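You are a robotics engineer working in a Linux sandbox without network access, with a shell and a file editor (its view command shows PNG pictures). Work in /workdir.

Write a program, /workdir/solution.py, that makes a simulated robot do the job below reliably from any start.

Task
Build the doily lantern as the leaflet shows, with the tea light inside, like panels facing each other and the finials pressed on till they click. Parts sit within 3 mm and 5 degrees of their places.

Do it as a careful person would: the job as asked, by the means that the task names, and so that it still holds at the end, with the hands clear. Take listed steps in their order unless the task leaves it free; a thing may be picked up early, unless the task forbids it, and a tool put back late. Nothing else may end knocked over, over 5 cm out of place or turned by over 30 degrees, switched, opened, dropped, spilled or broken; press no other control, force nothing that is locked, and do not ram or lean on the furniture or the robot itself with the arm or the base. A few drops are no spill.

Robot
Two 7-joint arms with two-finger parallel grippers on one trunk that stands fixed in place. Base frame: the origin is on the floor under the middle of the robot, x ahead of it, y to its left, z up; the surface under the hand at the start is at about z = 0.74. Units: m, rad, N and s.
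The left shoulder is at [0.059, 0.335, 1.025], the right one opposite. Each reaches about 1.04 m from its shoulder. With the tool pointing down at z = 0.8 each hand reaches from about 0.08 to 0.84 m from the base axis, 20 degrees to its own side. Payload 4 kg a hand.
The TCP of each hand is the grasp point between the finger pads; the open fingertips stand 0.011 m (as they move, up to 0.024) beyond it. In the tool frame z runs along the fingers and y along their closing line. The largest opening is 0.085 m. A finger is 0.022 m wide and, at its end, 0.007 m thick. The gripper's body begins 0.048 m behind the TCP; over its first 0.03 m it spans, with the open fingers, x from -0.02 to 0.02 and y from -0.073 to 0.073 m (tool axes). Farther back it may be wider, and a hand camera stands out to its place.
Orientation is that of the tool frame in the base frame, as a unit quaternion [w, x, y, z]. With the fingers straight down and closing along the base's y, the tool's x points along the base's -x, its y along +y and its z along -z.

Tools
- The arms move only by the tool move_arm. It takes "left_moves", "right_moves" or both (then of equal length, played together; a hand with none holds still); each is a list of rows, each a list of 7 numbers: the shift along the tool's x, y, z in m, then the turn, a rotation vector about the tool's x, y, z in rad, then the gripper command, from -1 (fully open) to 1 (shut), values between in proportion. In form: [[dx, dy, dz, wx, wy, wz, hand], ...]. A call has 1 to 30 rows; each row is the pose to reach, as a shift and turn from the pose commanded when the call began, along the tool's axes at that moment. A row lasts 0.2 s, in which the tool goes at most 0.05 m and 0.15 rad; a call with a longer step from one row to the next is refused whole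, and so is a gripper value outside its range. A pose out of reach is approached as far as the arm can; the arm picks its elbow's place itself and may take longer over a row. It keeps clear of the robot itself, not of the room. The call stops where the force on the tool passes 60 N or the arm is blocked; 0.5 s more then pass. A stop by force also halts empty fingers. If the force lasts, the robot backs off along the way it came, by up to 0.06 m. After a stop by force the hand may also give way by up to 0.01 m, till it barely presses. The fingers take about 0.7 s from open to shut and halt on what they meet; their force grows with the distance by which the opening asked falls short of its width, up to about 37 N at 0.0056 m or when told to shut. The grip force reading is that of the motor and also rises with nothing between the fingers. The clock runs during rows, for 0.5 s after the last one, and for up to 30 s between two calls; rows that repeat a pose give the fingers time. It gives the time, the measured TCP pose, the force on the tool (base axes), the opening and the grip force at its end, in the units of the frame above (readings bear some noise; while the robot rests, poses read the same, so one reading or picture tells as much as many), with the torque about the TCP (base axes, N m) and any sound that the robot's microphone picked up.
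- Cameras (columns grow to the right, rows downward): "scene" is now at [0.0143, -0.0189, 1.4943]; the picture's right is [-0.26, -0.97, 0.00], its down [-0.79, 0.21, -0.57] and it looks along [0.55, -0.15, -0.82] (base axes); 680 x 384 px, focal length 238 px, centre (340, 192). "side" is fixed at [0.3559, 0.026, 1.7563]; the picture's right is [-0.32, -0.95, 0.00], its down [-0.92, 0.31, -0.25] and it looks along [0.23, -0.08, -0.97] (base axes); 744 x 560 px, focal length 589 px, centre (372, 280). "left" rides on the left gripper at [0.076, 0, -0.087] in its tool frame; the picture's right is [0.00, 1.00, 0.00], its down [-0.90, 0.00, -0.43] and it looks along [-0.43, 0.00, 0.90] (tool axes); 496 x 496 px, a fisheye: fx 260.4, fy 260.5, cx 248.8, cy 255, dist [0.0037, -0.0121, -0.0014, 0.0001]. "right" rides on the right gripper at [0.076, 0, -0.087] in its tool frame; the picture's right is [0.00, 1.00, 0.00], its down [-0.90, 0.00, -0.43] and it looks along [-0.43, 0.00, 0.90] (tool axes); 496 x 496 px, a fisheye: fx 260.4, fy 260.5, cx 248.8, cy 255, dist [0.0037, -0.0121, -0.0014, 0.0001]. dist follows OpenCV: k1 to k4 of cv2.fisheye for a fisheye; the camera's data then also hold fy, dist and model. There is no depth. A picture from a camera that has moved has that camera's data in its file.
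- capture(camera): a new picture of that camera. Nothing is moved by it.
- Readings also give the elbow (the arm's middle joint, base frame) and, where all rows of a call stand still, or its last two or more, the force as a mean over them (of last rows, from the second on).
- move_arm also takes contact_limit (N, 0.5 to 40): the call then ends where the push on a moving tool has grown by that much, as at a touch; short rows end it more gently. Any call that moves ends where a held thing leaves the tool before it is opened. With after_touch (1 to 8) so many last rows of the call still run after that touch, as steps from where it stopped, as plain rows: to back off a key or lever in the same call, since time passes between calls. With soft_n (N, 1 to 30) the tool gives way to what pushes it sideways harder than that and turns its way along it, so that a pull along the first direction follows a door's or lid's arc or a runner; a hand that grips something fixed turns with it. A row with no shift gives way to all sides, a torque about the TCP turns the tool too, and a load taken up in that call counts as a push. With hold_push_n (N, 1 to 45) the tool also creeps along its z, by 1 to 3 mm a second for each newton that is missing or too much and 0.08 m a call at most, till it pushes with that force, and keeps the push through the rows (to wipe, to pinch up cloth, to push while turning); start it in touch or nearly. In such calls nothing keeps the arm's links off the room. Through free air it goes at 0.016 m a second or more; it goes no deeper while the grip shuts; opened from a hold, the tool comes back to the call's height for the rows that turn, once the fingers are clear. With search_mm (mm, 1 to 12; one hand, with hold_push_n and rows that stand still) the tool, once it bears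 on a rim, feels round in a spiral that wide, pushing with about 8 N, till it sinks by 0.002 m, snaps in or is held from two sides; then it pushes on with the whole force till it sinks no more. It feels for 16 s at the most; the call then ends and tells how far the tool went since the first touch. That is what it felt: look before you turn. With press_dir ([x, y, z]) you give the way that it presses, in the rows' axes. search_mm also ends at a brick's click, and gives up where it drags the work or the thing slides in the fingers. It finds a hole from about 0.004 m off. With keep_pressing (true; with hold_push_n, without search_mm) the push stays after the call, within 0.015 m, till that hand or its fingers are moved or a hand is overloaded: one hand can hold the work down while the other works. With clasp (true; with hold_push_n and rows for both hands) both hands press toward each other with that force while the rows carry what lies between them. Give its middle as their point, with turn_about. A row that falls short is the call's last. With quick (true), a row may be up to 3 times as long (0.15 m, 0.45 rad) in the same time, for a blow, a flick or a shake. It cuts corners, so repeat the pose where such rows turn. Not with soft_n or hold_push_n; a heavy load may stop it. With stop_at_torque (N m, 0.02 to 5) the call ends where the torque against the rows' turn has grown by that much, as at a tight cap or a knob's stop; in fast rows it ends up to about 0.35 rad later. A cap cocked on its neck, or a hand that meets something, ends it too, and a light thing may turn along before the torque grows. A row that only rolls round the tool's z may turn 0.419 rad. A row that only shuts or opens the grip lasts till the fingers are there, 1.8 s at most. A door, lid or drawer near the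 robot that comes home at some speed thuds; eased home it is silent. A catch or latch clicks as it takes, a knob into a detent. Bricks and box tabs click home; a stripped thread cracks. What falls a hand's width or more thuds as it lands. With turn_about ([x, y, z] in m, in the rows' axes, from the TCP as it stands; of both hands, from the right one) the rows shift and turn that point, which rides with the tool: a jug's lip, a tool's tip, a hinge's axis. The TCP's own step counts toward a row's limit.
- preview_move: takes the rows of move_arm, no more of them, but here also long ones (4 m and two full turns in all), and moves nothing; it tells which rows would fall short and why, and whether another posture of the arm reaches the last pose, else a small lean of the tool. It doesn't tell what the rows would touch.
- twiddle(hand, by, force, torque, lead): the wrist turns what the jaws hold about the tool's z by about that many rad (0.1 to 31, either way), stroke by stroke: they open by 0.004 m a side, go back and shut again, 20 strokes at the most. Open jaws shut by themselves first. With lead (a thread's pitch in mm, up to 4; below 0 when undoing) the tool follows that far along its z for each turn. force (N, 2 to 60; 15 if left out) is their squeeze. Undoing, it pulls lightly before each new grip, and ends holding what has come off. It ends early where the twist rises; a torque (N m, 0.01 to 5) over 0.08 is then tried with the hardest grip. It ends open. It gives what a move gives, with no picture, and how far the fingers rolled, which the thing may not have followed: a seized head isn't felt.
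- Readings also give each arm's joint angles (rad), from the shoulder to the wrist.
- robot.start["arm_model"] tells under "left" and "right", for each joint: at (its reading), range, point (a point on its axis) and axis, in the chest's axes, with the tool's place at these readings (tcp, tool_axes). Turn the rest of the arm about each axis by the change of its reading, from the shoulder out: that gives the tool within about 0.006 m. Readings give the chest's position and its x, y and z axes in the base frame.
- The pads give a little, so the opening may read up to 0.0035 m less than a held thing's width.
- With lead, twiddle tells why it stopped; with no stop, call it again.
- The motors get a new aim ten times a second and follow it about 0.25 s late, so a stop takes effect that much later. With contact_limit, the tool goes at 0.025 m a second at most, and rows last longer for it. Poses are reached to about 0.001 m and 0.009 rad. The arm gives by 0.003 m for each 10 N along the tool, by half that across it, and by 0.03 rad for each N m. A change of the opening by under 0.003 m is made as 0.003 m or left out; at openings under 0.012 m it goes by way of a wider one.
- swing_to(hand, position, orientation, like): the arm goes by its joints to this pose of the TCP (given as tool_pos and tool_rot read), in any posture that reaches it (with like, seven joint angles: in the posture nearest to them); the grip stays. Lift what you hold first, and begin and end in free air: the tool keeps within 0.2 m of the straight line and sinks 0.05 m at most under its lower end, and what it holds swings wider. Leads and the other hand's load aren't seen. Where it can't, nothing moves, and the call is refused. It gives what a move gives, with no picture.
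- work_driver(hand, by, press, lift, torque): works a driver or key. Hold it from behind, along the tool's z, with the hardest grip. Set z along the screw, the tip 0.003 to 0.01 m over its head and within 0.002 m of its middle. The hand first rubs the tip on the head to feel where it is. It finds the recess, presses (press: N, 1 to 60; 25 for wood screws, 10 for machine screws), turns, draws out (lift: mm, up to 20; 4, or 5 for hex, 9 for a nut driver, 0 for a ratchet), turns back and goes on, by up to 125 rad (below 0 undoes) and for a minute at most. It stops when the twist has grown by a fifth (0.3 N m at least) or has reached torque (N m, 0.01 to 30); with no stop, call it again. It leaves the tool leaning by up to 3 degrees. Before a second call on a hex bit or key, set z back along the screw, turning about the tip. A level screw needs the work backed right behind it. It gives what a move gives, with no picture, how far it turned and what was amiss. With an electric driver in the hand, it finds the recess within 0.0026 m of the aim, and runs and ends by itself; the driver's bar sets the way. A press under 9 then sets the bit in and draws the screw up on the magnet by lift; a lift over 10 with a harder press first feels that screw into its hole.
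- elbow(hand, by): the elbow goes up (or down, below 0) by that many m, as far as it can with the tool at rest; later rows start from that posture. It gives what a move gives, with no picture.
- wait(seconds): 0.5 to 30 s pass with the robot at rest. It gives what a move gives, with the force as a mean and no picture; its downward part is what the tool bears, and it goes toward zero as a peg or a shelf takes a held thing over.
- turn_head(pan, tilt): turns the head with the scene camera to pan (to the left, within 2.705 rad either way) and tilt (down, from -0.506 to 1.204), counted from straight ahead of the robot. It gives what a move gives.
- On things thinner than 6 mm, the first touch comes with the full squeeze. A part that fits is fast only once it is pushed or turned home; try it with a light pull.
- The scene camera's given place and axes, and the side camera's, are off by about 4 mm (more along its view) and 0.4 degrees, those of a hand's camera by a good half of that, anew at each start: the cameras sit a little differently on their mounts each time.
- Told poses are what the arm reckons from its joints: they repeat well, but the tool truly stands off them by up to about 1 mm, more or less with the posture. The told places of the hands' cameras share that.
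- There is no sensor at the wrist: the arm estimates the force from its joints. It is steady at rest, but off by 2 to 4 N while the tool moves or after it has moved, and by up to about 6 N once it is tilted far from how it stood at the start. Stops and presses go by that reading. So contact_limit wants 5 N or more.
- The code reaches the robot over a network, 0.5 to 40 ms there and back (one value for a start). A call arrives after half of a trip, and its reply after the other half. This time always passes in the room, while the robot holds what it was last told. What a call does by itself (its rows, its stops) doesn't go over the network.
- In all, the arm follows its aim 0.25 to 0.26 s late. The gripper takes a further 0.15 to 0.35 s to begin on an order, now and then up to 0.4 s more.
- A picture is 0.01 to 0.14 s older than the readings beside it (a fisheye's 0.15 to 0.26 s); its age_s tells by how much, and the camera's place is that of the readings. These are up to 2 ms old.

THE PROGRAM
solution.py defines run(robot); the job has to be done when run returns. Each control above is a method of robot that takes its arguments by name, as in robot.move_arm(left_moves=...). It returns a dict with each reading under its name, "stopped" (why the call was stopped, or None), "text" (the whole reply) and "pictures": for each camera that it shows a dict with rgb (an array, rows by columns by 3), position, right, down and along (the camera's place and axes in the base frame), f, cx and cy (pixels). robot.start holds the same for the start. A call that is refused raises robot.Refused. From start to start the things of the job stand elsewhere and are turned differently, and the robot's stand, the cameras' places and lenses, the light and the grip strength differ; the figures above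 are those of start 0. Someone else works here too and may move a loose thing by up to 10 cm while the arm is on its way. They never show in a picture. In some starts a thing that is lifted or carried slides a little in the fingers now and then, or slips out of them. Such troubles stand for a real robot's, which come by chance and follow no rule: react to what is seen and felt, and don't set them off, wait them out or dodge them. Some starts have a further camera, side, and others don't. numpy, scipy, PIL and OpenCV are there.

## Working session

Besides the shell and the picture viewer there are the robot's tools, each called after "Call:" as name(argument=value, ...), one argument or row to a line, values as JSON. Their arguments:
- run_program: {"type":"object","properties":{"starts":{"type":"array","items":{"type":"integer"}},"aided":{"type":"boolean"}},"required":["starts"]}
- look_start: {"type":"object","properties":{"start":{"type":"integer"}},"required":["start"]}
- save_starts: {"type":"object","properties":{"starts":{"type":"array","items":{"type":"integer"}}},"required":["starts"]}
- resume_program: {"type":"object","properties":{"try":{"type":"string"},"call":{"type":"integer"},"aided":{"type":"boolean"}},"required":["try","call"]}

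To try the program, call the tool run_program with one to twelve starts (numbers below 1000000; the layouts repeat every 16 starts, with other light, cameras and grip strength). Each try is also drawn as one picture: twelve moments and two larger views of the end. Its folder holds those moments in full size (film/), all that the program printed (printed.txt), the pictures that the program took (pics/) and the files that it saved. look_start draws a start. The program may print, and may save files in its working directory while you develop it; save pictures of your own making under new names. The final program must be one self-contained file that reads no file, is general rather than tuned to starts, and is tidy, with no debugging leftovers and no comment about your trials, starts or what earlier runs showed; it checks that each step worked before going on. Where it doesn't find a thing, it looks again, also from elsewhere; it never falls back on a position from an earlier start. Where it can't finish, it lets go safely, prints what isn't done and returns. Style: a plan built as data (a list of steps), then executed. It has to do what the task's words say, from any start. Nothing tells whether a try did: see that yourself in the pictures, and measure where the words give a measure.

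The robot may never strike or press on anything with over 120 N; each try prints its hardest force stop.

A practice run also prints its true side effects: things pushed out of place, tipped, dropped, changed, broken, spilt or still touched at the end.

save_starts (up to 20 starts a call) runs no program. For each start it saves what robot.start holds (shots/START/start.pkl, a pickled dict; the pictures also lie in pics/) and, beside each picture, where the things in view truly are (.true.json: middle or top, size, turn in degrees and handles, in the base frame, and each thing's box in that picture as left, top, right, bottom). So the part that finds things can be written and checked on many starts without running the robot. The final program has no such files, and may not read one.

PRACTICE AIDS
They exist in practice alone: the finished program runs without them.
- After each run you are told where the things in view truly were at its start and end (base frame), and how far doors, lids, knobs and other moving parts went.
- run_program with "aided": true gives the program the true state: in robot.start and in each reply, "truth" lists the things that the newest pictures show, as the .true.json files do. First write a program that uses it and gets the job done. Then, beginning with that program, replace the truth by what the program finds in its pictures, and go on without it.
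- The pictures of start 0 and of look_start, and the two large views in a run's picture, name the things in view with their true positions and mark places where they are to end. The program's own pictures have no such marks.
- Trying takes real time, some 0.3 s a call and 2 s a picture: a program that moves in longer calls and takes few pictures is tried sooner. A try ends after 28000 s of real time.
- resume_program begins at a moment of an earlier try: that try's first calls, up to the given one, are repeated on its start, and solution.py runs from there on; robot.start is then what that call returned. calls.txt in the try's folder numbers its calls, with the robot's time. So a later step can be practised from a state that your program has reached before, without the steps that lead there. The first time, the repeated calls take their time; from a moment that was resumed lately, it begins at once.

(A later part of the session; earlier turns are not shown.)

```bash
cd /workdir/dev; cat p0_math.py p1_shape.py p1b_parts.py
```

```text
import itertools

import cv2
import numpy as np
from scipy import ndimage
from scipy.spatial import ConvexHull
from scipy.spatial.transform import Rotation

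MM = 0.001
DEG = np.pi / 180
TABLE = 0.74
EX, EY, EZ = np.eye(3)


# ---------------------------------------------------------------- poses (4 x 4 matrices)

def rotation(vector):
    return Rotation.from_rotvec(vector).as_matrix()


def rotvec(R):
    return Rotation.from_matrix(R[:3, :3]).as_rotvec()


def pose(p=(0, 0, 0), R=None):
    T = np.eye(4)
    T[:3, 3] = p
    if R is not None:
        T[:3, :3] = R[:3, :3]
    return T


def turn(axis, angle):
    return pose(R=rotation(np.asarray(axis, float) * angle))


def flat_pose(x, y, z, yaw=0.0):
    return pose((x, y, z), rotation(EZ * yaw))


def inv(T):
    return pose(-T[:3, :3].T @ T[:3, 3], T[:3, :3].T)


def apply(T, points):
    return np.asarray(points, float) @ T[:3, :3].T + T[:3, 3]


def shifted(T, d):
    return pose(T[:3, 3] + d, T)


def raised(T, h):
    return shifted(T, EZ * h)


def blend(A, B, s):
    w = rotvec(A[:3, :3].T @ B[:3, :3])
    return pose(A[:3, 3] + s * (B[:3, 3] - A[:3, 3]), A[:3, :3] @ rotation(s * w))


def gap(A, B):
    """Distance and angle between two poses."""
    return norm(A[:3, 3] - B[:3, 3]), norm(rotvec(A[:3, :3].T @ B[:3, :3]))


def norm(v):
    return np.linalg.norm(v, axis=-1)


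def unit(v):
    return v / np.maximum(norm(v), 1e-12)[..., None]


def wrap(angle, period=2 * np.pi):
    return (angle + period / 2) % period - period / 2


def heading(v):
    return np.arctan2(v[1], v[0])


def lean(T):
    """Angle between a pose's z axis and the vertical."""
    return np.arccos(np.clip(T[2, 2], -1, 1))


# ---------------------------------------------------------------- shapes

WHITE, TAN, BROWN, BRASS, DARK, PINK, BLUE, BLACK, PAPER, WAX, GROOVE = range(11)
COLOURS = np.array([(1, 1, 1), (.92, .78, .56), (.52, .35, .28), (.80, .58, .16), (.14, .10, .08),
                    (.88, .52, .62), (.34, .52, .74), (.2, .2, .2), (.6, .55, .7), (1.1, 1.1, 1.08),
                    (.5, .4, .27)])
SKIN = 0.03 * MM


class Solid:
    """A convex piece of one material: its planes, and samples along its edges."""

    def __init__(self, corners, material, edged=True, spacing=3 * MM):
        self.corners, self.material = np.asarray(corners, float), material
        hull = ConvexHull(self.corners)
        planes = hull.equations
        self.planes = planes[np.unique(planes.round(7) + 0.0, axis=0, return_index=True)[1]]
        self.edges = []
        for i, (face, beside) in enumerate(zip(hull.simplices, hull.neighbors)):
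            for k, j in enumerate(beside):
                if edged and j > i and planes[i, :3] @ planes[j, :3] < 0.9999:
                    a, b = self.corners[np.delete(face, k)]
                    if norm(b - a) > 0.5 * MM:
                        n = int(np.ceil(norm(b - a) / spacing))
                        self.edges += [(a + (b - a) * (s + .5) / n, unit(b - a), planes[i, :3], planes[j, :3])
                                       for s in range(n)]


def box(x, y, z, material, **kw):
    """Each of x, y and z is a half size or a (low, high) pair."""
    spans = [(-s, s) if np.isscalar(s) else s for s in (x, y, z)]
    return Solid(list(itertools.product(*spans)), material, **kw)


def lathe(profile, material, at=(0, 0), sides=20, **kw):
    """A solid of revolution about z from (radius, height) pairs."""
    angles = np.arange(sides) * 2 * np.pi / sides
    grow = 2 / (1 + np.cos(np.pi / sides))
    return Solid([(at[0] + grow * r * np.cos(a), at[1] + grow * r * np.sin(a), z)
                  for r, z in profile for a in angles], material, **kw)


def dome(radius, z0, height, steps=4):
    return [(radius * np.cos(a), z0 + height * np.sin(a)) for a in np.linspace(0, 1.4, steps + 1)]


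class Shape:
    def __init__(self, *solids):
        self.solids = solids
        self.planes = np.vstack([s.planes for s in solids])
        self.first = np.cumsum([0] + [len(s.planes) for s in solids[:-1]])
        self.materials = np.array([s.material for s in solids])
        self.edges = np.array([e for s in solids for e in s.edges]).reshape(-1, 4, 3)
        self.edge_materials = np.array([s.material for s in solids for _ in s.edges], int)
        self.corners = np.vstack([s.corners for s in solids])
        self.middle = (self.corners.min(0) + self.corners.max(0)) / 2
        self.radius = norm(self.corners - self.middle).max()

    def cast(self, origin, rays):
        """Depth and material of the first hit of each ray, in the shape's own frame."""
        depth, material = np.full(len(rays), np.inf), np.zeros(len(rays), int)
        near = norm(np.cross(rays, self.middle - origin)) < self.radius
        if near.any():
            slope = rays[near] @ self.planes[:, :3].T
            slope[np.abs(slope) < 1e-12] = 1e-12
            t = -(self.planes[:, :3] @ origin + self.planes[:, 3]) / slope
            enter = np.maximum.reduceat(np.where(slope < 0, t, -np.inf), self.first, axis=1)
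            leave = np.minimum.reduceat(np.where(slope > 0, t, np.inf), self.first, axis=1)
            enter[(enter > leave) | (enter < 0)] = np.inf
            depth[near], material[near] = enter.min(1), self.materials[enter.argmin(1)]
        return depth, material


class Body:
    """A shape at a pose. The pose of a held body is counted from the tool of its holder."""

    def __init__(self, name, shape, T, holder=None):
        self.name, self.shape, self.T, self.holder = name, shape, T, holder

    def seen_at(self, view):
        return self.T if self.holder is None else view.tools[self.holder] @ self.T


def cast(bodies, view, rays):
    """Depth, material and index of the body that each ray from the camera meets first."""
    depth = np.full(len(rays), np.inf)
    material, index = np.full(len(rays), WHITE), np.full(len(rays), -1)
    for i, body in enumerate(bodies):
        back = inv(body.seen_at(view))
        d, m = body.shape.cast(apply(back, view.T[:3, 3]), rays @ back[:3, :3].T)
        hit = d < depth
        depth[hit], material[hit], index[hit] = d[hit], m[hit], i
    return depth, material, index


CORNERS = [(1, 1), (-1, 1), (-1, -1), (1, -1)]
D0=dict(bw=64,bh=28,pitch=46,sock=9.4,ringr=21.8,ringh=35.4, pw=9,ph=130,pinr=4,pint=149.3,pindome=4, nw=41,nt=1.6,nh=109,papx=30.5,papz0=10,papz1=98,
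  rw=64,rh=7,hole=4.6,rpitch=46,pyr=30,pyrh=26,knobr=10.2,knobz0=43,knobt=48,knobd=4.7, fr=7.9,fh=22,fd=11,fhole=4.2, tr=19,th=17,
  pkx=27.5,pky=93,pkh=20,nkx=45,nky=77,nkh=18.5, padx=10.6,tip=8,padt=7.1,pady=0)
def shapes(d):
    d=type('D',(),{k:v*MM for k,v in d.items()})
    S={}
    S['base']=Shape(box(d.bw,d.bw,(0,d.bh-SKIN),BROWN,edged=False),box(d.bw,d.bw,(d.bh-SKIN,d.bh),BROWN),lathe([(d.ringr-SKIN,d.bh),(d.ringr-SKIN,d.ringh-SKIN)],BROWN,sides=28,edged=False),lathe([(d.ringr,d.ringh-SKIN),(d.ringr,d.ringh)],BRASS,sides=28),
        *[box((a*d.pitch-d.sock,a*d.pitch+d.sock),(b*d.pitch-d.sock,b*d.pitch+d.sock),(d.bh,d.bh+SKIN),DARK) for a,b in CORNERS])
    S['post']=Shape(box(d.pw,d.pw,(0,d.ph),TAN),lathe([(d.pinr,d.ph)]+dome(d.pinr,d.pint-d.pindome,d.pindome,3),TAN,sides=12))
    S['panel']=Shape(box(d.nw,d.nt,(0,d.nh),TAN),box(d.papx,d.nt+SKIN,(d.papz0,d.papz1),PINK))
    S['panelb']=Shape(box(d.nw,d.nt,(0,d.nh),TAN),box(d.papx,d.nt+SKIN,(d.papz0,d.papz1),BLUE))
    S['roof']=Shape(box(d.rw,d.rw,(0,d.rh),BROWN),Solid([(a*r,b*r,z) for a,b in CORNERS for r,z in ((d.pyr,d.rh),(0.006,d.pyrh))],BROWN),
        lathe([(d.knobr,d.knobz0)]+dome(d.knobr,d.knobt-d.knobd,d.knobd),BRASS),
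        *[lathe([(d.hole,d.rh),(d.hole,d.rh+SKIN)],DARK,at=(a*d.rpitch,b*d.rpitch),sides=12) for a,b in CORNERS])
    S['fin']=Shape(lathe([(d.fr,0)]+dome(d.fr,d.fh-d.fd,d.fd),BRASS,spacing=2*MM),lathe([(d.fhole,-SKIN),(d.fhole,0)],DARK,sides=12))
    S['tea']=Shape(lathe([(d.tr,0),(d.tr,d.th)],WAX,sides=32),lathe([(.002,d.th),(.004,d.th+.007),(.0005,.037)],BRASS,sides=10))
    S['postrack']=Shape(box(d.pkx,d.pky,(0,d.pkh),BROWN))
    S['panelrack']=Shape(box(d.nkx,d.nky,(0,d.nkh),BROWN))
    S['pads']=Shape(*[box(d.padx,sorted((s*(0.0425+d.pady),s*(0.0425+d.pady+d.padt))),(d.tip-0.0375,d.tip),BLACK,spacing=1.5*MM) for s in (1,-1)])
    return S
_hand={}
def hand_shape(w):
    w=round(w,3)
    if w not in _hand:
        tip=0.011+np.sqrt(0.0571**2-(w/2-0.005)**2)-0.043-0.001*(w<0.07); y=w/2
        so=[box(0.02,0.0375,(-0.08,-0.048),BLACK,edged=False)]
        for s in(1,-1):
            so+=[box(0.0105,sorted((s*(y+.0005),s*(y+0.006))),(tip-0.0375,tip-.004),BLACK,edged=False),
                 Solid([(x*a,s*b,z) for a in(1,-1) for x,b,z in ((.008,y+.006,tip-.006),(.008,y+.011,tip-.009),(.014,y+.002,tip-.038),(.014,y+.022,tip-.034))],BLACK,edged=False),
                 Solid([(x*a,s*b,z) for a in(1,-1) for x,b,z in ((.02,y+.001,tip-.04),(.015,y+.032,tip-.036),(.02,.005,-.08),(.02,.075,-.08),(.02,y+.04,tip-.05))],BLACK,edged=False)]
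        _hand[w]=Shape(*so)
    return _hand[w]
def hand_bodies(v):
    return [Body(h,hand_shape(v.widths[h]),np.eye(4),h) for h in v.tools]
```

```bash
cd /workdir/dev; cat p2_view.py p3_arm.py trace.py mk.sh
```

```text
# ---------------------------------------------------------------- pictures and the fitting of shapes to them

class Mount:
    """How a camera truly sits, counted from where it is said to sit."""

    def __init__(self):
        self.T = np.eye(4)


class View:
    """One picture, with its camera and the state of both hands."""

    def __init__(self, camera, picture, mount, tools, widths):
        self.camera, self.mount, self.tools, self.widths = camera, mount, tools, widths
        axes = np.column_stack([picture[k] for k in ('right', 'down', 'along')])
        self.told = pose(picture['position'], Rotation.from_matrix(axes).as_matrix())
        self.offset = np.eye(4)
        self.focal = np.array([picture['f'], picture.get('fy', picture['f'])], float)
        self.centre = np.array([picture['cx'], picture['cy']], float)
        self.dist = np.array(picture['dist']) if picture.get('model') == 'fisheye' else None
        self.rgb = np.asarray(picture['rgb'], np.float32)
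        self.size = np.array(self.rgb.shape[1::-1])
        self.image = self.rgb / self.white()
        self.linear = self.image ** 2.2

    def white(self):
        """The colour of the table top, the commonest light colour in the picture."""
        pixels = self.rgb[::4, ::4].reshape(-1, 3)
        light = pixels[pixels.min(1) > 0.6 * np.percentile(pixels.min(1), 90)]
        return np.maximum(np.median(light, axis=0), 1) if len(light) else np.ones(3, np.float32)

    @property
    def T(self):
        return self.told @ self.mount.T @ self.offset

    def bend(self, angle):
        return angle * (1 + sum(k * angle ** (2 * i + 2) for i, k in enumerate(self.dist)))

    def project(self, points):
        c = apply(inv(self.T), points)
        r = np.maximum(norm(c[..., :2]), 1e-9)
        angle = np.minimum(np.arctan2(r, c[..., 2]), 1.45)
        radius = np.tan(angle) if self.dist is None else self.bend(angle)
        return c[..., :2] * (radius / r)[..., None] * self.focal + self.centre

    def rays(self, pixels):
        d = (np.asarray(pixels, float) - self.centre) / self.focal
        radius = np.maximum(norm(d), 1e-9)
        if self.dist is None:
            angle = np.arctan(radius)
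        else:
            grid = np.linspace(0, 1.45, 600)
            angle = np.interp(radius, self.bend(grid), grid)
        c = np.concatenate([d * (np.sin(angle) / radius)[..., None], np.cos(angle)[..., None]], -1)
        return c @ self.T[:3, :3].T

    def onto(self, pixels, height):
        """Where the rays of these pixels meet a level plane."""
        rays, origin = self.rays(pixels), self.T[:3, 3]
        return origin + rays * ((height - origin[2]) / np.minimum(rays[..., 2], -1e-3))[..., None]

    def inside(self, pixels, margin=4):
        ok = np.all((pixels > margin) & (pixels < self.size - 1 - margin), -1)
        return ok if self.dist is None else ok & (norm((pixels - self.centre) / self.focal) < 0.99)

    def sample(self, pixels, image=None):
        image = self.image if image is None else image
        at = [pixels[..., 1], pixels[..., 0]]
        if image.ndim == 2:
            return ndimage.map_coordinates(image, at, order=1, mode='nearest')
        return np.stack([self.sample(pixels, image[..., c]) for c in range(image.shape[2])], -1)


def find_edges(view, body, scene, reach):
    """Looks for the body's outline within reach pixels of where its pose puts it.

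    Returns the outline samples that should be visible (in the body's frame), their normals in the
    picture, the pixels at which an edge was found, and a weight that is 0 where there was none.
    """
    T, eye, edges = body.seen_at(view), view.T[:3, 3], body.shape.edges
    sight = unit(apply(inv(T), eye) - edges[:, 0])
    facing = np.einsum('nij,nj->ni', edges[:, 2:], sight)
    keep = (facing.max(1) > 0) & (facing.min(1) <= 0) & (norm(np.cross(edges[:, 1], sight)) > 0.25)
    keep &= view.inside(view.project(apply(T, edges[:, 0])), reach + 3)
    edges, inner = edges[keep], body.shape.edge_materials[keep]
    points = apply(T, edges[:, 0])
    pixels = view.project(points)
    tangent = unit(view.project(apply(T, edges[:, 0] + 1e-5 * edges[:, 1])) - pixels)
    normal = tangent[:, ::-1] * (1, -1)
    outward = view.project(apply(T, edges[:, 0] + 1e-5 * (edges[:, 2] + edges[:, 3]))) - pixels
    normal *= np.sign(np.sum(normal * outward, 1))[:, None]
    probes = pixels + normal * np.array([-2.5, -0.4, 0.7, 2.5])[:, None, None]
    depth, material, index = [a.reshape(4, -1) for a in cast(scene, view, view.rays(probes.reshape(-1, 2)))]
    own = index == scene.index(body)
    keep = own[1] & (material[1] == inner) & (material[2] == material[3])
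    keep &= np.all(own | (depth > norm(points - eye) - 2 * MM), 0)
    keep &= np.abs(depth[1] - norm(points - eye)) < 12 * MM
    step = COLOURS[material[2]] - COLOURS[inner]
    keep &= norm(step) > 0.1
    edges, pixels, tangent, normal, step = [a[keep] for a in (edges, pixels, tangent, normal, step)]
    offsets = np.arange(-reach - 1.5, reach + 1.51, 0.5)
    grid = (pixels[:, None, None] + normal[:, None, None] * offsets[:, None, None]
            + tangent[:, None, None] * np.array([-1.5, -0.5, 0.5, 1.5])[:, None])
    profile = view.sample(grid).mean(2)
    slope = np.einsum('nsc,nc->ns', profile[:, 3:] - profile[:, :-3], unit(step))
    pale = (inner == WAX)[keep]
    slope[pale] = 3 * np.abs(slope[pale])
    offsets = offsets[:-3] + 0.75
    mid = slope[:, 1:-1]
    peaks = np.where((mid >= slope[:, :-2]) & (mid >= slope[:, 2:]), mid, 0)
    strength = np.minimum(peaks, 0.6 * norm(step)[:, None] + 0.1 * peaks)
    best = np.argmax(strength * np.exp(-0.5 * (offsets[1:-1] / reach) ** 2), 1)
    rows = np.arange(len(best))
    light = view.sample(grid, view.linear).mean(2)
    rise = light[:, 3:] - light[:, :-3]
    around = np.clip(best[:, None] + np.arange(-1, 4), 0, len(offsets) - 1)
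    rise = np.einsum('nsc,nc->ns', rise[rows[:, None], around], unit(rise[rows, best + 1]))
    top = np.argmax(rise[:, 1:-1], 1)
    a, b, c = (rise[rows, top + k] for k in range(3))
    shift = offsets[around[rows, top + 1]] + np.clip(0.25 * (c - a) / np.maximum(2 * b - a - c, 1e-6), -0.3, 0.3)
    weight = np.clip((peaks[rows, best] - 0.03) / 0.12, 0, 1)
    return edges[:, 0], normal, pixels + normal * shift[:, None], weight


def screw_rows(T, points, gradient):
    """Derivative of residuals by a small shift and turn in the axes of T."""
    return np.hstack([gradient @ T[:3, :3], np.cross(points - T[:3, 3], gradient) @ T[:3, :3]])


def spread(shift, angle):
    """Prior deviations of a pose: mm along and degrees about its own axes."""
    return np.concatenate([np.broadcast_to(shift, 3) * MM, np.broadcast_to(angle, 3) * DEG])


def fit(views, free, scene, anchors=(), reaches=(6, 4, 2.5, 2)):
    """Fits poses to the edges in the views.

    free maps bodies, mounts and views to prior deviations; anchors are bodies whose edges count
    although they stay. Returns for each body the share of its outline that was found, and its length.
    """
    items = list(free)
    slot = {item: slice(6 * i, 6 * i + 6) for i, item in enumerate(items)}
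    field = {item: 'offset' if isinstance(item, View) else 'T' for item in items}
    start = {item: getattr(item, field[item]).copy() for item in items}
    prior = 1 / np.concatenate([free[item] for item in items]) ** 2
    bodies = [b for b in items if isinstance(b, Body)] + list(anchors)
    scenes = {v: list(scene) + [b for b in bodies if b not in scene] + hand_bodies(v) for v in views}
    for reach in reaches:
        found = [(v, b) + find_edges(v, b, scenes[v], reach) for v in views for b in bodies]
        found = [f for f in found if len(f[2])]
        for scale in (reach / 2, reach / 3, reach / 4, reach / 4):
            drift = np.concatenate([np.r_[D[:3, 3], rotvec(D)] for D in
                                    (inv(start[i]) @ getattr(i, field[i]) for i in items)])
            H, g = np.diag(prior), prior * drift
            tally = {b: np.zeros(2) for b in bodies}
            for view, body, local, normal, target, weight in found:
                T = body.seen_at(view)
                points = apply(T, local)
                moved = view.project(points + 1e-6 * np.vstack([np.zeros(3), np.eye(3)])[:, None])
                miss = np.sum((moved[0] - target) * normal, 1)
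                gradient = np.sum((moved[1:] - moved[0]) * normal, 2).T / 1e-6
                J = np.zeros((len(miss), len(g)))
                for item, frame, sign in ((body, T, 1), (view, view.T, -1), (view.mount, view.T, -1)):
                    if item in slot:
                        J[:, slot[item]] = sign * screw_rows(frame, points, gradient)
                w = weight / (1 + (miss / scale) ** 2) ** 2
                H, g = H + J.T @ (J * w[:, None]), g + J.T @ (w * miss)
                tally[body] += np.sum((np.abs(miss) < 1) & (weight > 0.1)), len(miss)
            delta = -np.linalg.solve(H, g)
            for item in items:
                d = delta[slot[item]]
                setattr(item, field[item], getattr(item, field[item]) @ pose(d[:3], rotation(d[3:])))
    return {b: (t[0] / max(t[1], 1), int(t[1])) for b, t in tally.items()}


# ---------------------------------------------------------------- the arms

DOWN = pose(R=np.diag([-1., 1., -1.]))
LENS = pose((0.0758, 0, -0.0874), rotation(EY * -25.5 * DEG) @ rotation(EZ * 90 * DEG))
OPEN = 0.085


def tool_axes(azimuth, tilt):
    """The tool pointing down and then tilted toward the azimuth; its camera is on the side behind."""
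    return turn(EZ, azimuth) @ turn(EY, -tilt) @ DOWN


def tip_length(width):
    """How far the fingertips stand beyond the TCP at an opening."""
    return 0.0240 - 0.0130 * (max(width - 0.010, 0) / 0.075) ** 2.3


def rotations(axis, angles):
    return Rotation.from_rotvec(np.outer(angles, axis)).as_matrix()


def zyz(R):
    return np.column_stack([np.arctan2(R[:, 1, 2], R[:, 0, 2]), np.arccos(np.clip(R[:, 2, 2], -1, 1)),
                            np.arctan2(R[:, 2, 1], -R[:, 2, 0])])


class Kinematics:
    """Forward and inverse kinematics of one arm, good enough to choose among its postures."""

    SWIVELS = np.arange(-60, 61, 7.5) * DEG

    def __init__(self, model, chest):
        self.rest, self.range = np.array(model['at']), np.array(model['range'])
        self.points = apply(chest, model['point'])
        self.axes = unit(np.array(model['axis']) @ chest[:3, :3].T)
        self.tool = chest @ pose(model['tcp'], Rotation.from_matrix(np.array(model['tool_axes']).T).as_matrix())
        joints, axes, tool = [a[0] for a in self.forward(np.zeros((1, 7)))]
        self.signs = np.sign([axes[i, 1 if i % 2 else 2] for i in range(7)])
        self.upright = tool[:3, :3]
        self.shoulder = np.r_[joints[0, :2], joints[1, 2]]
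        self.upper, self.fore, self.wrist = np.diff(np.r_[joints[1::2, 2], tool[2, 3]])

    def forward(self, q):
        """Joint points, joint axes and tool poses for rows of joint angles."""
        T = np.tile(np.eye(4), (len(q), 1, 1))
        joints, axes = [], []
        for point, axis, angles in zip(self.points, self.axes, (q - self.rest).T):
            joints.append(T[:, :3, :3] @ point + T[:, :3, 3])
            axes.append(T[:, :3, :3] @ axis)
            step = np.tile(np.eye(4), (len(q), 1, 1))
            step[:, :3, :3] = rotations(axis, angles)
            step[:, :3, 3] = point - step[:, :3, :3] @ point
            T = T @ step
        return np.stack(joints, 1), np.stack(axes, 1), T @ self.tool

    def inverse(self, T):
        """For each swivel of the elbow: joint angles, elbow, wrist and the least room left to a limit."""
        wrist = T[:3, 3] - self.wrist * T[:3, 2]
        span, along = norm(wrist - self.shoulder), unit(wrist - self.shoulder)
        bend = np.arccos(np.clip((span ** 2 - self.upper ** 2 - self.fore ** 2) / (2 * self.upper * self.fore),
                                 -1, 0.9999))
        rise = np.arctan2(self.fore * np.sin(bend), self.upper + self.fore * np.cos(bend))
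        up = unit(EZ - along[2] * along)
        out = np.outer(np.cos(self.SWIVELS), up) + np.outer(np.sin(self.SWIVELS), np.cross(up, along))
        z, y = np.cos(rise) * along + np.sin(rise) * out, np.cross(out, along)
        upper = np.stack([np.cross(y, z), y, z], -1)
        hand = np.swapaxes(upper @ rotation(EY * bend), 1, 2) @ T[:3, :3] @ self.upright.T
        q = np.column_stack([zyz(upper), np.full(len(z), bend), zyz(hand)]) * self.signs
        room = np.minimum(q - self.range[:, 0], self.range[:, 1] - q)
        room[:, 3] = np.minimum(room[:, 3], bend - 0.35)
        room = np.minimum(room.min(1), np.abs(q[:, [1, 5]]).min(1) - 0.05)
        return q, self.shoulder + self.upper * z, wrist, room


class Hand:
    """One arm's readings and its basic moves."""

    def __init__(self, rig, name, model, chest):
        self.rig, self.name = rig, name
        self.kinematics = Kinematics(model, chest)
        self.mount, self.grip = Mount(), -1.0

    def read(self, reply):
        w, x, y, z = reply[self.name + '_tool_rot']
        self.T = pose(reply[self.name + '_tool_pos'], Rotation.from_quat([x, y, z, w]).as_matrix())
        self.q = np.array(reply[self.name + '_joint angles'])
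        self.force = np.array(reply[self.name + '_ft_force'])
        self.width = reply[self.name + '_width']

    def rows(self, rows, **options):
        return self.rig.call('move_arm', **{self.name + '_moves': rows}, **options)

    def move(self, *poses, step=0.04, **options):
        """Goes straight through the poses; returns the last reply."""
        path, last = [], self.T
        for T in poses:
            distance, angle = gap(last, T)
            n = max(1, int(np.ceil(max(distance / step, angle / min(0.13, 4 * step)))))
            path += [blend(last, T, (k + 1) / n) for k in range(n)]
            last = T
        while True:
            steps = [inv(self.T) @ T for T in path[:30]]
            reply = self.rows([[*map(float, D[:3, 3]), *map(float, rotvec(D)), self.grip] for D in steps], **options)
            path = path[30:]
            if reply['stopped'] or not path:
                return reply

    def stay(self, n=1, **options):
        return self.rows([[0.0] * 6 + [self.grip]] * n, **options)

    def open_to(self, width):
        self.grip = float(np.clip(1 - 2 * width / OPEN, -1, 1))
        return self.stay()

    def swing(self, T, q):
        x, y, z, w = map(float, Rotation.from_matrix(T[:3, :3]).as_quat())
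        return self.rig.call('swing_to', hand=self.name, position=[float(v) for v in T[:3, 3]],
                             orientation=[w, x, y, z], like=[float(v) for v in q])


class Rig:
    """The robot: both hands and the cameras."""

    def __init__(self, robot):
        self.robot, start = robot, robot.start
        chest = pose(start['chest position'], np.array(start['chest axes']).T)
        self.hands = {n: Hand(self, n, start['arm_model'][n], chest) for n in ('left', 'right')}
        self.take(start)

    def take(self, reply):
        for hand in self.hands.values():
            hand.read(reply)

    def call(self, control, **arguments):
        reply = getattr(self.robot, control)(**arguments)
        self.take(reply)
        return reply

    def look(self, *cameras):
        """One view from each of the cameras."""
        tools = {n: h.T for n, h in self.hands.items()}
        widths = {n: h.width for n, h in self.hands.items()}
        views = []
        for camera in cameras:
            picture = self.robot.capture(camera=camera)['pictures'][camera]
            view = View(camera, picture, self.hands[camera].mount if camera in tools else Mount(), tools, widths)
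            if camera in tools:
                hand = self.hands[camera]
                tools[camera] = hand.T = pose(hand.T[:3, 3], view.told @ inv(LENS))
                view.told = hand.T @ LENS
            views.append(view)
        return views


import pickle, time as _time
_n=[0]
def _wrap_rig():
    call,look=Rig.call,Rig.look
    def c(self,control,**a):
        try: r=call(self,control,**a)
        except Exception as e:
            _n[0]+=0; open('trace.txt','a').write('REFUSED %s %s\n'%(control,str(e)[:400])); raise
        _n[0]+=1
        h=a.get('hand') or ('left' if 'left_moves' in a else 'right')
        rows=a.get(h+'_moves'); opt={k:v for k,v in a.items() if 'moves' not in k and k not in('hand','position','orientation','like')}
        std=('time_s','left_','right_','chest','head pan','left joints','right joints','stops so far')
        extra=[l for l in r['text'].split('\n') if not l.startswith(std)]
        s='#%d t=%.0f %s %s %s %s -> p=%s F=%s w=%.1f g=%s %s'%(_n[0],r['time_s'],h[0].upper(),control[:5],('n%d d=%s'%(len(rows),(np.array(rows[-1][:3])*1000).round(1).tolist())) if rows else '',opt or '',
            (np.array(r[h+'_tool_pos'])*1000).round(1).tolist(),r[h+'_ft_force'],r[h+'_width']*1000,r[h+'_grasp_force'],' | '.join(extra))
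        open('trace.txt','a').write(s+'\n'); self.last=r
        if VERBOSE[0]: print(s)
        return r
    def l(self,*cams):
        told={n:h.T.copy() for n,h in self.hands.items()}
        vs=look(self,*cams)
        for v in vs:
            _n[0]+=1; v.id=_n[0]
            d=dict(v.__dict__); d['rgb']=d['rgb'].astype(np.uint8); d['mount']=v.mount.T.copy(); d['readT']=told
            for k in list(d):
                if k in('image','linear','classes'): del d[k]
            pickle.dump(d,open('v%03d_%s.pkl'%(_n[0],v.camera),'wb')); open('trace.txt','a').write('#%d look %s\n'%(_n[0],v.camera))
        return vs
    Rig.call,Rig.look=c,l
VERBOSE=[False]
_wrap_rig()
def show(T): return '%s mm rot %s'%((T[:3,3]*1000).round(2),(rotvec(T)/DEG).round(2))
np.set_printoptions(precision=3,suppress=True,linewidth=200)
#!/bin/bash
cd /workdir/dev; cat p0_math.py p1_shape.py p1b_parts.py p2_view.py p3_arm.py trace.py "$@" > ../solution.py
```

```bash
cd /workdir/dev; cat dbg.py g1.py eh.py e4.py lib0.py mont.py; ls ../runs/005_start0 ../runs/005_start0/* | head -80; ls ../shots/0 ../shots/0/pics ../start0 ../start0/pics
```

```text
import pickle
def tool_of(rd,h):
    q=rd[h+'_tool_rot']; return pose(rd[h+'_tool_pos'],Rotation.from_quat([q[1],q[2],q[3],q[0]]).as_matrix())
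def load_view(f,mounts):
    p=pickle.load(open(f,'rb')); rd=p['reading']
    if 'left_tool_rot' not in rd:
        v=View(p['cam'],p,mounts[p['cam']],{},{}); v.name=p['name']
        v.tools={p['cam']:v.told@inv(pose((.0758,0,-.0874),rotation(EY*-25.5*DEG)@rotation(EZ*90*DEG)))}; v.widths={p['cam']:.085}; return v
    v=View(p['cam'],p,mounts[p['cam']],{h:tool_of(rd,h) for h in('left','right')},{h:rd[h+'_width'] for h in('left','right')}); v.name=p['name']; v.rd=rd
    return v
def overlay(v,bodies,scene=(),sc=4,pad=12,crop=None,raw=False,found=True):
    scn=list(scene)+[b for b in bodies if b not in scene]+hand_bodies(v)
    px=np.vstack([v.project(apply(b.seen_at(v),b.shape.corners)) for b in bodies])
    lo=np.clip(px.min(0)-pad,0,v.size-2).astype(int); hi=np.clip(px.max(0)+pad,lo+2,v.size).astype(int)
    if crop is not None: lo=np.array(crop[:2]); hi=np.array(crop[2:])
    im=cv2.resize(np.clip(v.image[lo[1]:hi[1],lo[0]:hi[0],::-1]*200,0,255).astype(np.uint8),None,fx=sc,fy=sc,interpolation=cv2.INTER_CUBIC)
    if not raw:
      for b in bodies:
        loc,n,t,w=find_edges(v,b,scn,2)
        P=v.project(apply(b.seen_at(v),loc))
        for p,tt,ww in zip(P,t,w):
            ok=ww>0.1 and norm(p-tt)<1
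            cv2.circle(im,tuple((((p-lo+.5)*sc-.5)*16).astype(int)),16,(0,255,0) if ok else (0,0,255),-1,cv2.LINE_AA,4)
    return im
def sheet(ims,out,W=1500):
    rows=[];cur=[];x=0
    for i in ims:
        i=i[:,:W]
        if x+i.shape[1]>W: rows.append(cur);cur=[];x=0
        cur.append(i);x+=i.shape[1]
    rows.append(cur)
    M=np.zeros((sum(max(i.shape[0] for i in r) for r in rows),max(sum(i.shape[1] for i in r) for r in rows),3),np.uint8);y=0
    for r in rows:
        x=0
        for i in r: M[y:y+i.shape[0],x:x+i.shape[1]]=i;x+=i.shape[1]
        y+=max(i.shape[0] for i in r)
    cv2.imwrite(out,M)
def show(T): return '%s mm rot %s'%((T[:3,3]*1000).round(2),(rotvec(T)/DEG).round(2))
np.set_printoptions(precision=4,suppress=True,linewidth=200)

def lv(f,mounts=None):
    d=pickle.load(open(f,'rb')); v=View.__new__(View); v.__dict__.update(d); v.rgb=v.rgb.astype(np.float32)
    if mounts is None: v.mount=Mount(); v.mount.T=d['mount']
    else: v.mount=mounts.setdefault(v.camera,Mount())
    v.image=v.rgb/v.white(); v.linear=v.image**2.2; return v
def lvs(run,mounts=None,lo=0,hi=9999):
    import glob,re
    fs=sorted(glob.glob(f'/workdir/runs/{run}*/v*.pkl'),key=lambda f:int(re.search(r'/v(\d+)_',f)[1]))
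    return [lv(f,mounts) for f in fs if lo<=int(re.search(r'/v(\d+)_',f)[1])<=hi]
for f in ['p0_math','p1_shape','p1b_parts','p2_view','p3_arm','dbg']: exec(open(f'/workdir/dev/{f}.py').read())
import glob,time
M={'left':Mount(),'right':Mount()}
def vs(n): return [load_view(f,M) for f in sorted(glob.glob(f'/workdir/runs/003_start0/{n}[0-9].pkl'))]
def geom(views,bodies,keys,d,scene=(),iters=3,extra={},pri=None,reaches=(3,2)):
    """alternate pose fit and linearised geometry+pose solve"""
    for it in range(iters):
        S=shapes(d)
        for b in list(bodies)+list(scene): b.shape=S[b.name]
        free={b:(pri or {}).get(b.name,spread(5,3)) for b in bodies}; free.update(extra)
        q=fit(views,free,list(scene),reaches=reaches)
        items=list(free); slot={i:slice(6*k,6*k+6) for k,i in enumerate(items)}; n=6*len(items)
        H=np.diag(np.r_[1/np.concatenate([free[i] for i in items])**2,np.ones(len(keys))/9]); g=np.zeros(len(H))
        Ss=[shapes({**d,k:d[k]+1e-4}) for k in keys]
        from scipy.spatial import cKDTree
        allm=[]
        for v in views:
            scn=list(scene)+[b for b in bodies if b not in scene]+hand_bodies(v)
            for b in bodies:
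                loc,nn,t,w=find_edges(v,b,scn,2)
                if not len(loc): continue
                T=b.seen_at(v); P=apply(T,loc); mv=v.project(P+1e-6*np.vstack([np.zeros(3),np.eye(3)])[:,None])
                miss=np.sum((mv[0]-t)*nn,1); gr=np.sum((mv[1:]-mv[0])*nn,2).T/1e-6
                J=np.zeros((len(miss),len(g)))
                for item,fr,sg in((b,T,1),(v,v.T,-1),(v.mount,v.T,-1)):
                    if item in slot: J[:,slot[item]]=sg*screw_rows(fr,P,gr)
                for k,S2 in enumerate(Ss):
                    e=S2[b.name].edges[:,0]; dd,ii=cKDTree(e).query(loc); dl=(e[ii]-loc)/1e-4; dl[dd>1e-6]=0
                    J[:,n+k]=np.sum(gr*(dl@T[:3,:3].T),1)
                ww=w/(1+(miss/.6)**2)**2; H+=J.T@(J*ww[:,None]); g+=J.T@(ww*miss); allm.append(miss[w>.3])
        dl=-np.linalg.solve(H,g); C=np.linalg.inv(H)
        for k,key in enumerate(keys): d[key]+=dl[n+k]
        for i in items:
            f='offset' if isinstance(i,View) else 'T'; x=dl[slot[i]]; setattr(i,f,getattr(i,f)@pose(x[:3],rotation(x[3:])))
    allm=np.concatenate(allm)
    print({k:'%.2f±%.2f'%(d[k],.3*C[n+i,n+i]**.5) for i,k in enumerate(keys)},'med|miss| %.3f'%np.median(abs(allm)),[(b.name,round(x[0],2),x[1]) for b,x in q.items()])
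S=shapes(D0)
def swing(h,T,sw=None):
    q,el,wr,room=h.kinematics.inverse(T); side=1 if h.name=='left' else -1
    cost=np.abs(h.kinematics.SWIVELS-0.2*side)+10*np.clip(0.35-room,0,1)+0.1*np.abs(q-h.q).max(1)+100*(el[:,1]<-0.52)
    k=np.argmin(cost) if sw is None else sw; t=_time.time()
    r=h.swing(T,q[k]); 0 and print('swing',h.name,'like',q[k],'got',h.q,'room %.2f'%room[k],'elbow',el[k],r[h.name+'_elbow'],'err',gap(h.T,T),r['time_s'])
def cam_at(target,dist,az,pitch):
    R=tool_axes(az*DEG,(64.5-pitch)*DEG); C=R@LENS
    return pose(np.array(target)-C[:3,2]*dist,C)@inv(LENS)

def settle(h,T,tol=.0005):
    for i in range(3):
        if gap(h.T,T)[0]<tol: break
        h.move(T)
def run(robot):
    rig=Rig(robot); L,R=rig.hands['left'],rig.hands['right']
    L.mount.T=pose((.0009,-.0012,-.0004),rotation(np.array([-.54,.09,.18])*DEG)); R.mount.T=pose((.0035,.0002,.0033),rotation(np.array([-.2,.1,-.04])*DEG))
    VERBOSE[0]=True
    swing(R,pose((.4,-.35,1.05),DOWN))
    G=pose((.6635,.0705,.868),tool_axes(-11.5*DEG,20*DEG))
    swing(L,raised(G,.13)); L.open_to(.032); L.move(raised(G,.05)); rig.look('left'); L.move(G,step=.02); settle(L,G); L.open_to(0); L.stay(2); rig.look('left')
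    L.move(raised(G,.03),step=.01); L.move(raised(G,.17)); 
    swing(L,pose((.48,.05,1.05),tool_axes(-49*DEG,20*DEG)))
    swing(R,cam_at((.48,.05,.935),.16,41,0)); rig.look('left','right')
    swing(R,cam_at((.48,.05,.935),.16,70,-15)); rig.look('right')
    swing(R,cam_at((.48,.05,1.03),.2,41,5)); rig.look('right')
    swing(R,pose((.4,-.35,1.05),DOWN))
    base=Body('base',S['base'],flat_pose(.627,-.1035,.74,-49*DEG))
    post=Body('post',S['post'],inv(G)@flat_pose(.6635,.0705,.745,-11.5*DEG),'left')
    goal=lambda h: base.T@pose((-.046,.046,.028+h))
    swing(L,goal(.10)@inv(post.T)); L.move(goal(.012)@inv(post.T))
    swing(R,cam_at(goal(.04)[:3,3],.24,41,35))
    V=rig.look('left','right'); T0=post.T.copy()
    q=fit(V,{base:spread((3,3,1.5),(.2,.2,2)),post:spread(2,1),V[1]:spread(2,.3)},[]); print(q.values(),show(base.T),show(inv(T0)@post.T),show(V[1].offset))
    L.move(goal(.003)@inv(post.T)); settle(L,goal(.003)@inv(post.T)); print('rel',show(inv(goal(0))@L.T@post.T))
    L.move(goal(-.03)@inv(post.T),step=.004,contact_limit=8); print('rel',show(inv(goal(0))@L.T@post.T)); L.stay(2)
    rig.look('left','right'); L.open_to(.032); L.stay(2)
    V=rig.look('left','right'); p2=Body('post',S['post'],L.T@post.T)
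    q=fit(V,{base:spread((3,3,1.5),(.2,.2,2)),p2:spread(2,1),V[1]:spread(2,.3)},[]); print(q.values(),show(base.T),show(inv(goal(0))@p2.T))
    L.move(raised(L.T,.1)); R.move(raised(R.T,.1)); swing(R,pose((.4,-.35,1.05),DOWN))
    # a panel
    P=flat_pose(.55,.044,.799,-7*DEG)@turn(EX,3.5*DEG)@pose((0,0,-.0545)); G=P@pose((0,0,.11))@DOWN
    swing(L,raised(G,.13)); L.open_to(.02); L.move(G,step=.02); L.open_to(0); L.stay(2); rig.look('left'); L.move(G@pose((0,0,-.03)),step=.01); L.move(raised(G,.17))
    swing(L,pose((.48,.1,1.05),tool_axes(-20*DEG,0)))
    swing(R,cam_at((.48,.1,.98),.17,70,0)); rig.look('left','right')
    swing(R,cam_at((.48,.1,.96),.17,30,-10)); rig.look('right')
    swing(R,pose((.4,-.35,1.05),DOWN))
    swing(L,raised(G,.17)); L.move(G@pose((0,0,-.03))); L.move(G,step=.005,contact_limit=8); L.open_to(.02); L.move(raised(G,.1))
import numpy as np, cv2, pickle
from scipy.spatial.transform import Rotation as Rot
def q2R(q): return Rot.from_quat([q[1],q[2],q[3],q[0]]).as_matrix()
def R2q(R):
    q=Rot.from_matrix(R).as_quat(); return [float(q[3]),float(q[0]),float(q[1]),float(q[2])]
def rv(v): return Rot.from_rotvec(v).as_matrix()
def rz(a): return rv([0,0,a])
def ry(a): return rv([0,a,0])
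def rx(a): return rv([a,0,0])
DOWN=np.diag([-1.,1,-1])
CAM_P=np.array([0.076,0,-0.087]); CAM_A=np.array([-0.4313,0,0.9022])
class Arm:
    def __init__(s,robot,name):
        s.r=robot; s.n=name; s.g=-1; s.take(robot.start)
    def take(s,o):
        s.o=o; s.p=np.array(o[s.n+'_tool_pos']); s.R=q2R(o[s.n+'_tool_rot'])
    def go(s,p,R=None,g=None,step=0.045,rstep=0.14,**kw):
        p=np.array(p,float); R=s.R if R is None else R
        if g is not None: s.g=g
        for it in range(5):
            d=s.R.T@(p-s.p); w=Rot.from_matrix(s.R.T@R).as_rotvec()
            n=max(1,int(np.ceil(max(np.linalg.norm(d)/step,np.linalg.norm(w)/rstep))))
            rows=[[*map(float,d*k/n),*map(float,w*k/n),s.g] for k in range(1,min(n,30)+1)]
            o=s.r.move_arm(**{s.n+'_moves':rows},**kw); s.take(o)
            if o['stopped']: print('stopped',o['stopped'])
            if n<=30 or o['stopped']: break
        return o
    def look(s,target,dist,yaw,pitch,roll=0):
        """camera looks at target from dist; pitch = angle of view below horizontal"""
        R=rz(yaw)@ry(pitch-np.radians(64.45))@DOWN
        a=R@CAM_A
        R=rv(a*roll)@R
        c=np.array(target)-a*dist
        return s.go(c-R@CAM_P,R)
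def snap(robot,cam,name):
    o=robot.capture(camera=cam); p=o['pictures'][cam]
    cv2.imwrite(name+'.png',p['rgb'][:,:,::-1]); pickle.dump(p,open(name+'.pkl','wb')); return p
LOG=[]
def shot(robot,cam,name):
    o=robot.capture(camera=cam); p=dict(o['pictures'][cam]); p['name']=name; p['cam']=cam
    p['reading']={k:v for k,v in o.items() if k not in('pictures','text')}
    pickle.dump(p,open(name+'.pkl','wb')); cv2.imwrite(name+'.png',p['rgb'][:,:,::-1]); return p
def hold(a,g=None,n=2):
    if g is not None: a.g=g
    o=a.r.move_arm(**{a.n+'_moves':[[0,0,0,0,0,0,a.g]]*n}); a.take(o); return o
def G(w): return float(np.clip(1-2*w/0.085,-1,1))
def brief(o,h): return '%s t=%.1f p=%s F=%s T=%s w=%.4f gf=%.1f %s'%(h,o['time_s'],o[h+'_tool_pos'],o[h+'_ft_force'],o[h+'_ft_torque'],o[h+'_width'],o[h+'_grasp_force'],o['stopped'])
import sys,cv2,numpy as np
out=sys.argv[1]; cols=int(sys.argv[2]); sc=float(sys.argv[3]); fs=sys.argv[4:]
ims=[]
for f in fs:
    crop=None
    if '@' in f: f,c=f.split('@'); crop=list(map(int,c.split(',')))
    im=cv2.imread(f)
    if crop: im=im[crop[1]:crop[3],crop[0]:crop[2]]
    ims.append(cv2.resize(im,None,fx=sc,fy=sc,interpolation=cv2.INTER_CUBIC if sc>1 else cv2.INTER_AREA))
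h=max(i.shape[0] for i in ims); w=max(i.shape[1] for i in ims)
rows=(len(ims)+cols-1)//cols
M=np.zeros((rows*h,cols*w,3),np.uint8)
for k,i in enumerate(ims): M[k//cols*h:k//cols*h+i.shape[0],k%cols*w:k%cols*w+i.shape[1]]=i
cv2.imwrite(out,M)
../runs/005_start0/calls.txt
../runs/005_start0/film.png
../runs/005_start0/printed.txt
../runs/005_start0/solution.py
../runs/005_start0/trace.txt
../runs/005_start0/v005_left.pkl
../runs/005_start0/v012_left.pkl
../runs/005_start0/v017_left.pkl
../runs/005_start0/v018_right.pkl
../runs/005_start0/v020_right.pkl
../runs/005_start0/v022_right.pkl
../runs/005_start0/v027_left.pkl
../runs/005_start0/v028_right.pkl
../runs/005_start0/v033_left.pkl
../runs/005_start0/v034_right.pkl
../runs/005_start0/v037_left.pkl
../runs/005_start0/v038_right.pkl
../runs/005_start0/v047_left.pkl
../runs/005_start0/v052_left.pkl
../runs/005_start0/v053_right.pkl
../runs/005_start0/v055_right.pkl

../runs/005_start0:
calls.txt
film
film.png
pics
printed.txt
solution.py
trace.txt
v005_left.pkl
v012_left.pkl
v017_left.pkl
v018_right.pkl
v020_right.pkl
v022_right.pkl
v027_left.pkl
v028_right.pkl
v033_left.pkl
v034_right.pkl
v037_left.pkl
v038_right.pkl
v047_left.pkl
v052_left.pkl
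v053_right.pkl
v055_right.pkl

../runs/005_start0/film:
00_0s.png
01_11s.png
02_19s.png
03_42s.png
04_55s.png
05_76s.png
06_82s.png
07_93s.png
08_109s.png
09_128s.png
10_141s.png
11_157s.png

../runs/005_start0/pics:
000_left.json
000_left.png
000_right.json
000_right.png
000_scene.json
000_scene.png
000_side.json
000_side.png
006_left.json
006_left.png
014_left.json
014_left.png
021_left.json
021_left.png
022_right.json
022_right.png
025_right.json
025_right.png
../shots/0:
pics
start.pkl

../shots/0/pics:
000_left.json
000_left.png
000_left.true.json
000_right.json
000_right.png
000_right.true.json
000_scene.json
000_scene.png
000_scene.true.json
000_side.json
000_side.png
000_side.true.json

../start0:
pics

../start0/pics:
000_left.json
000_left.png
000_right.json
000_right.png
000_scene.json
000_scene.png
000_side.json
000_side.png
```

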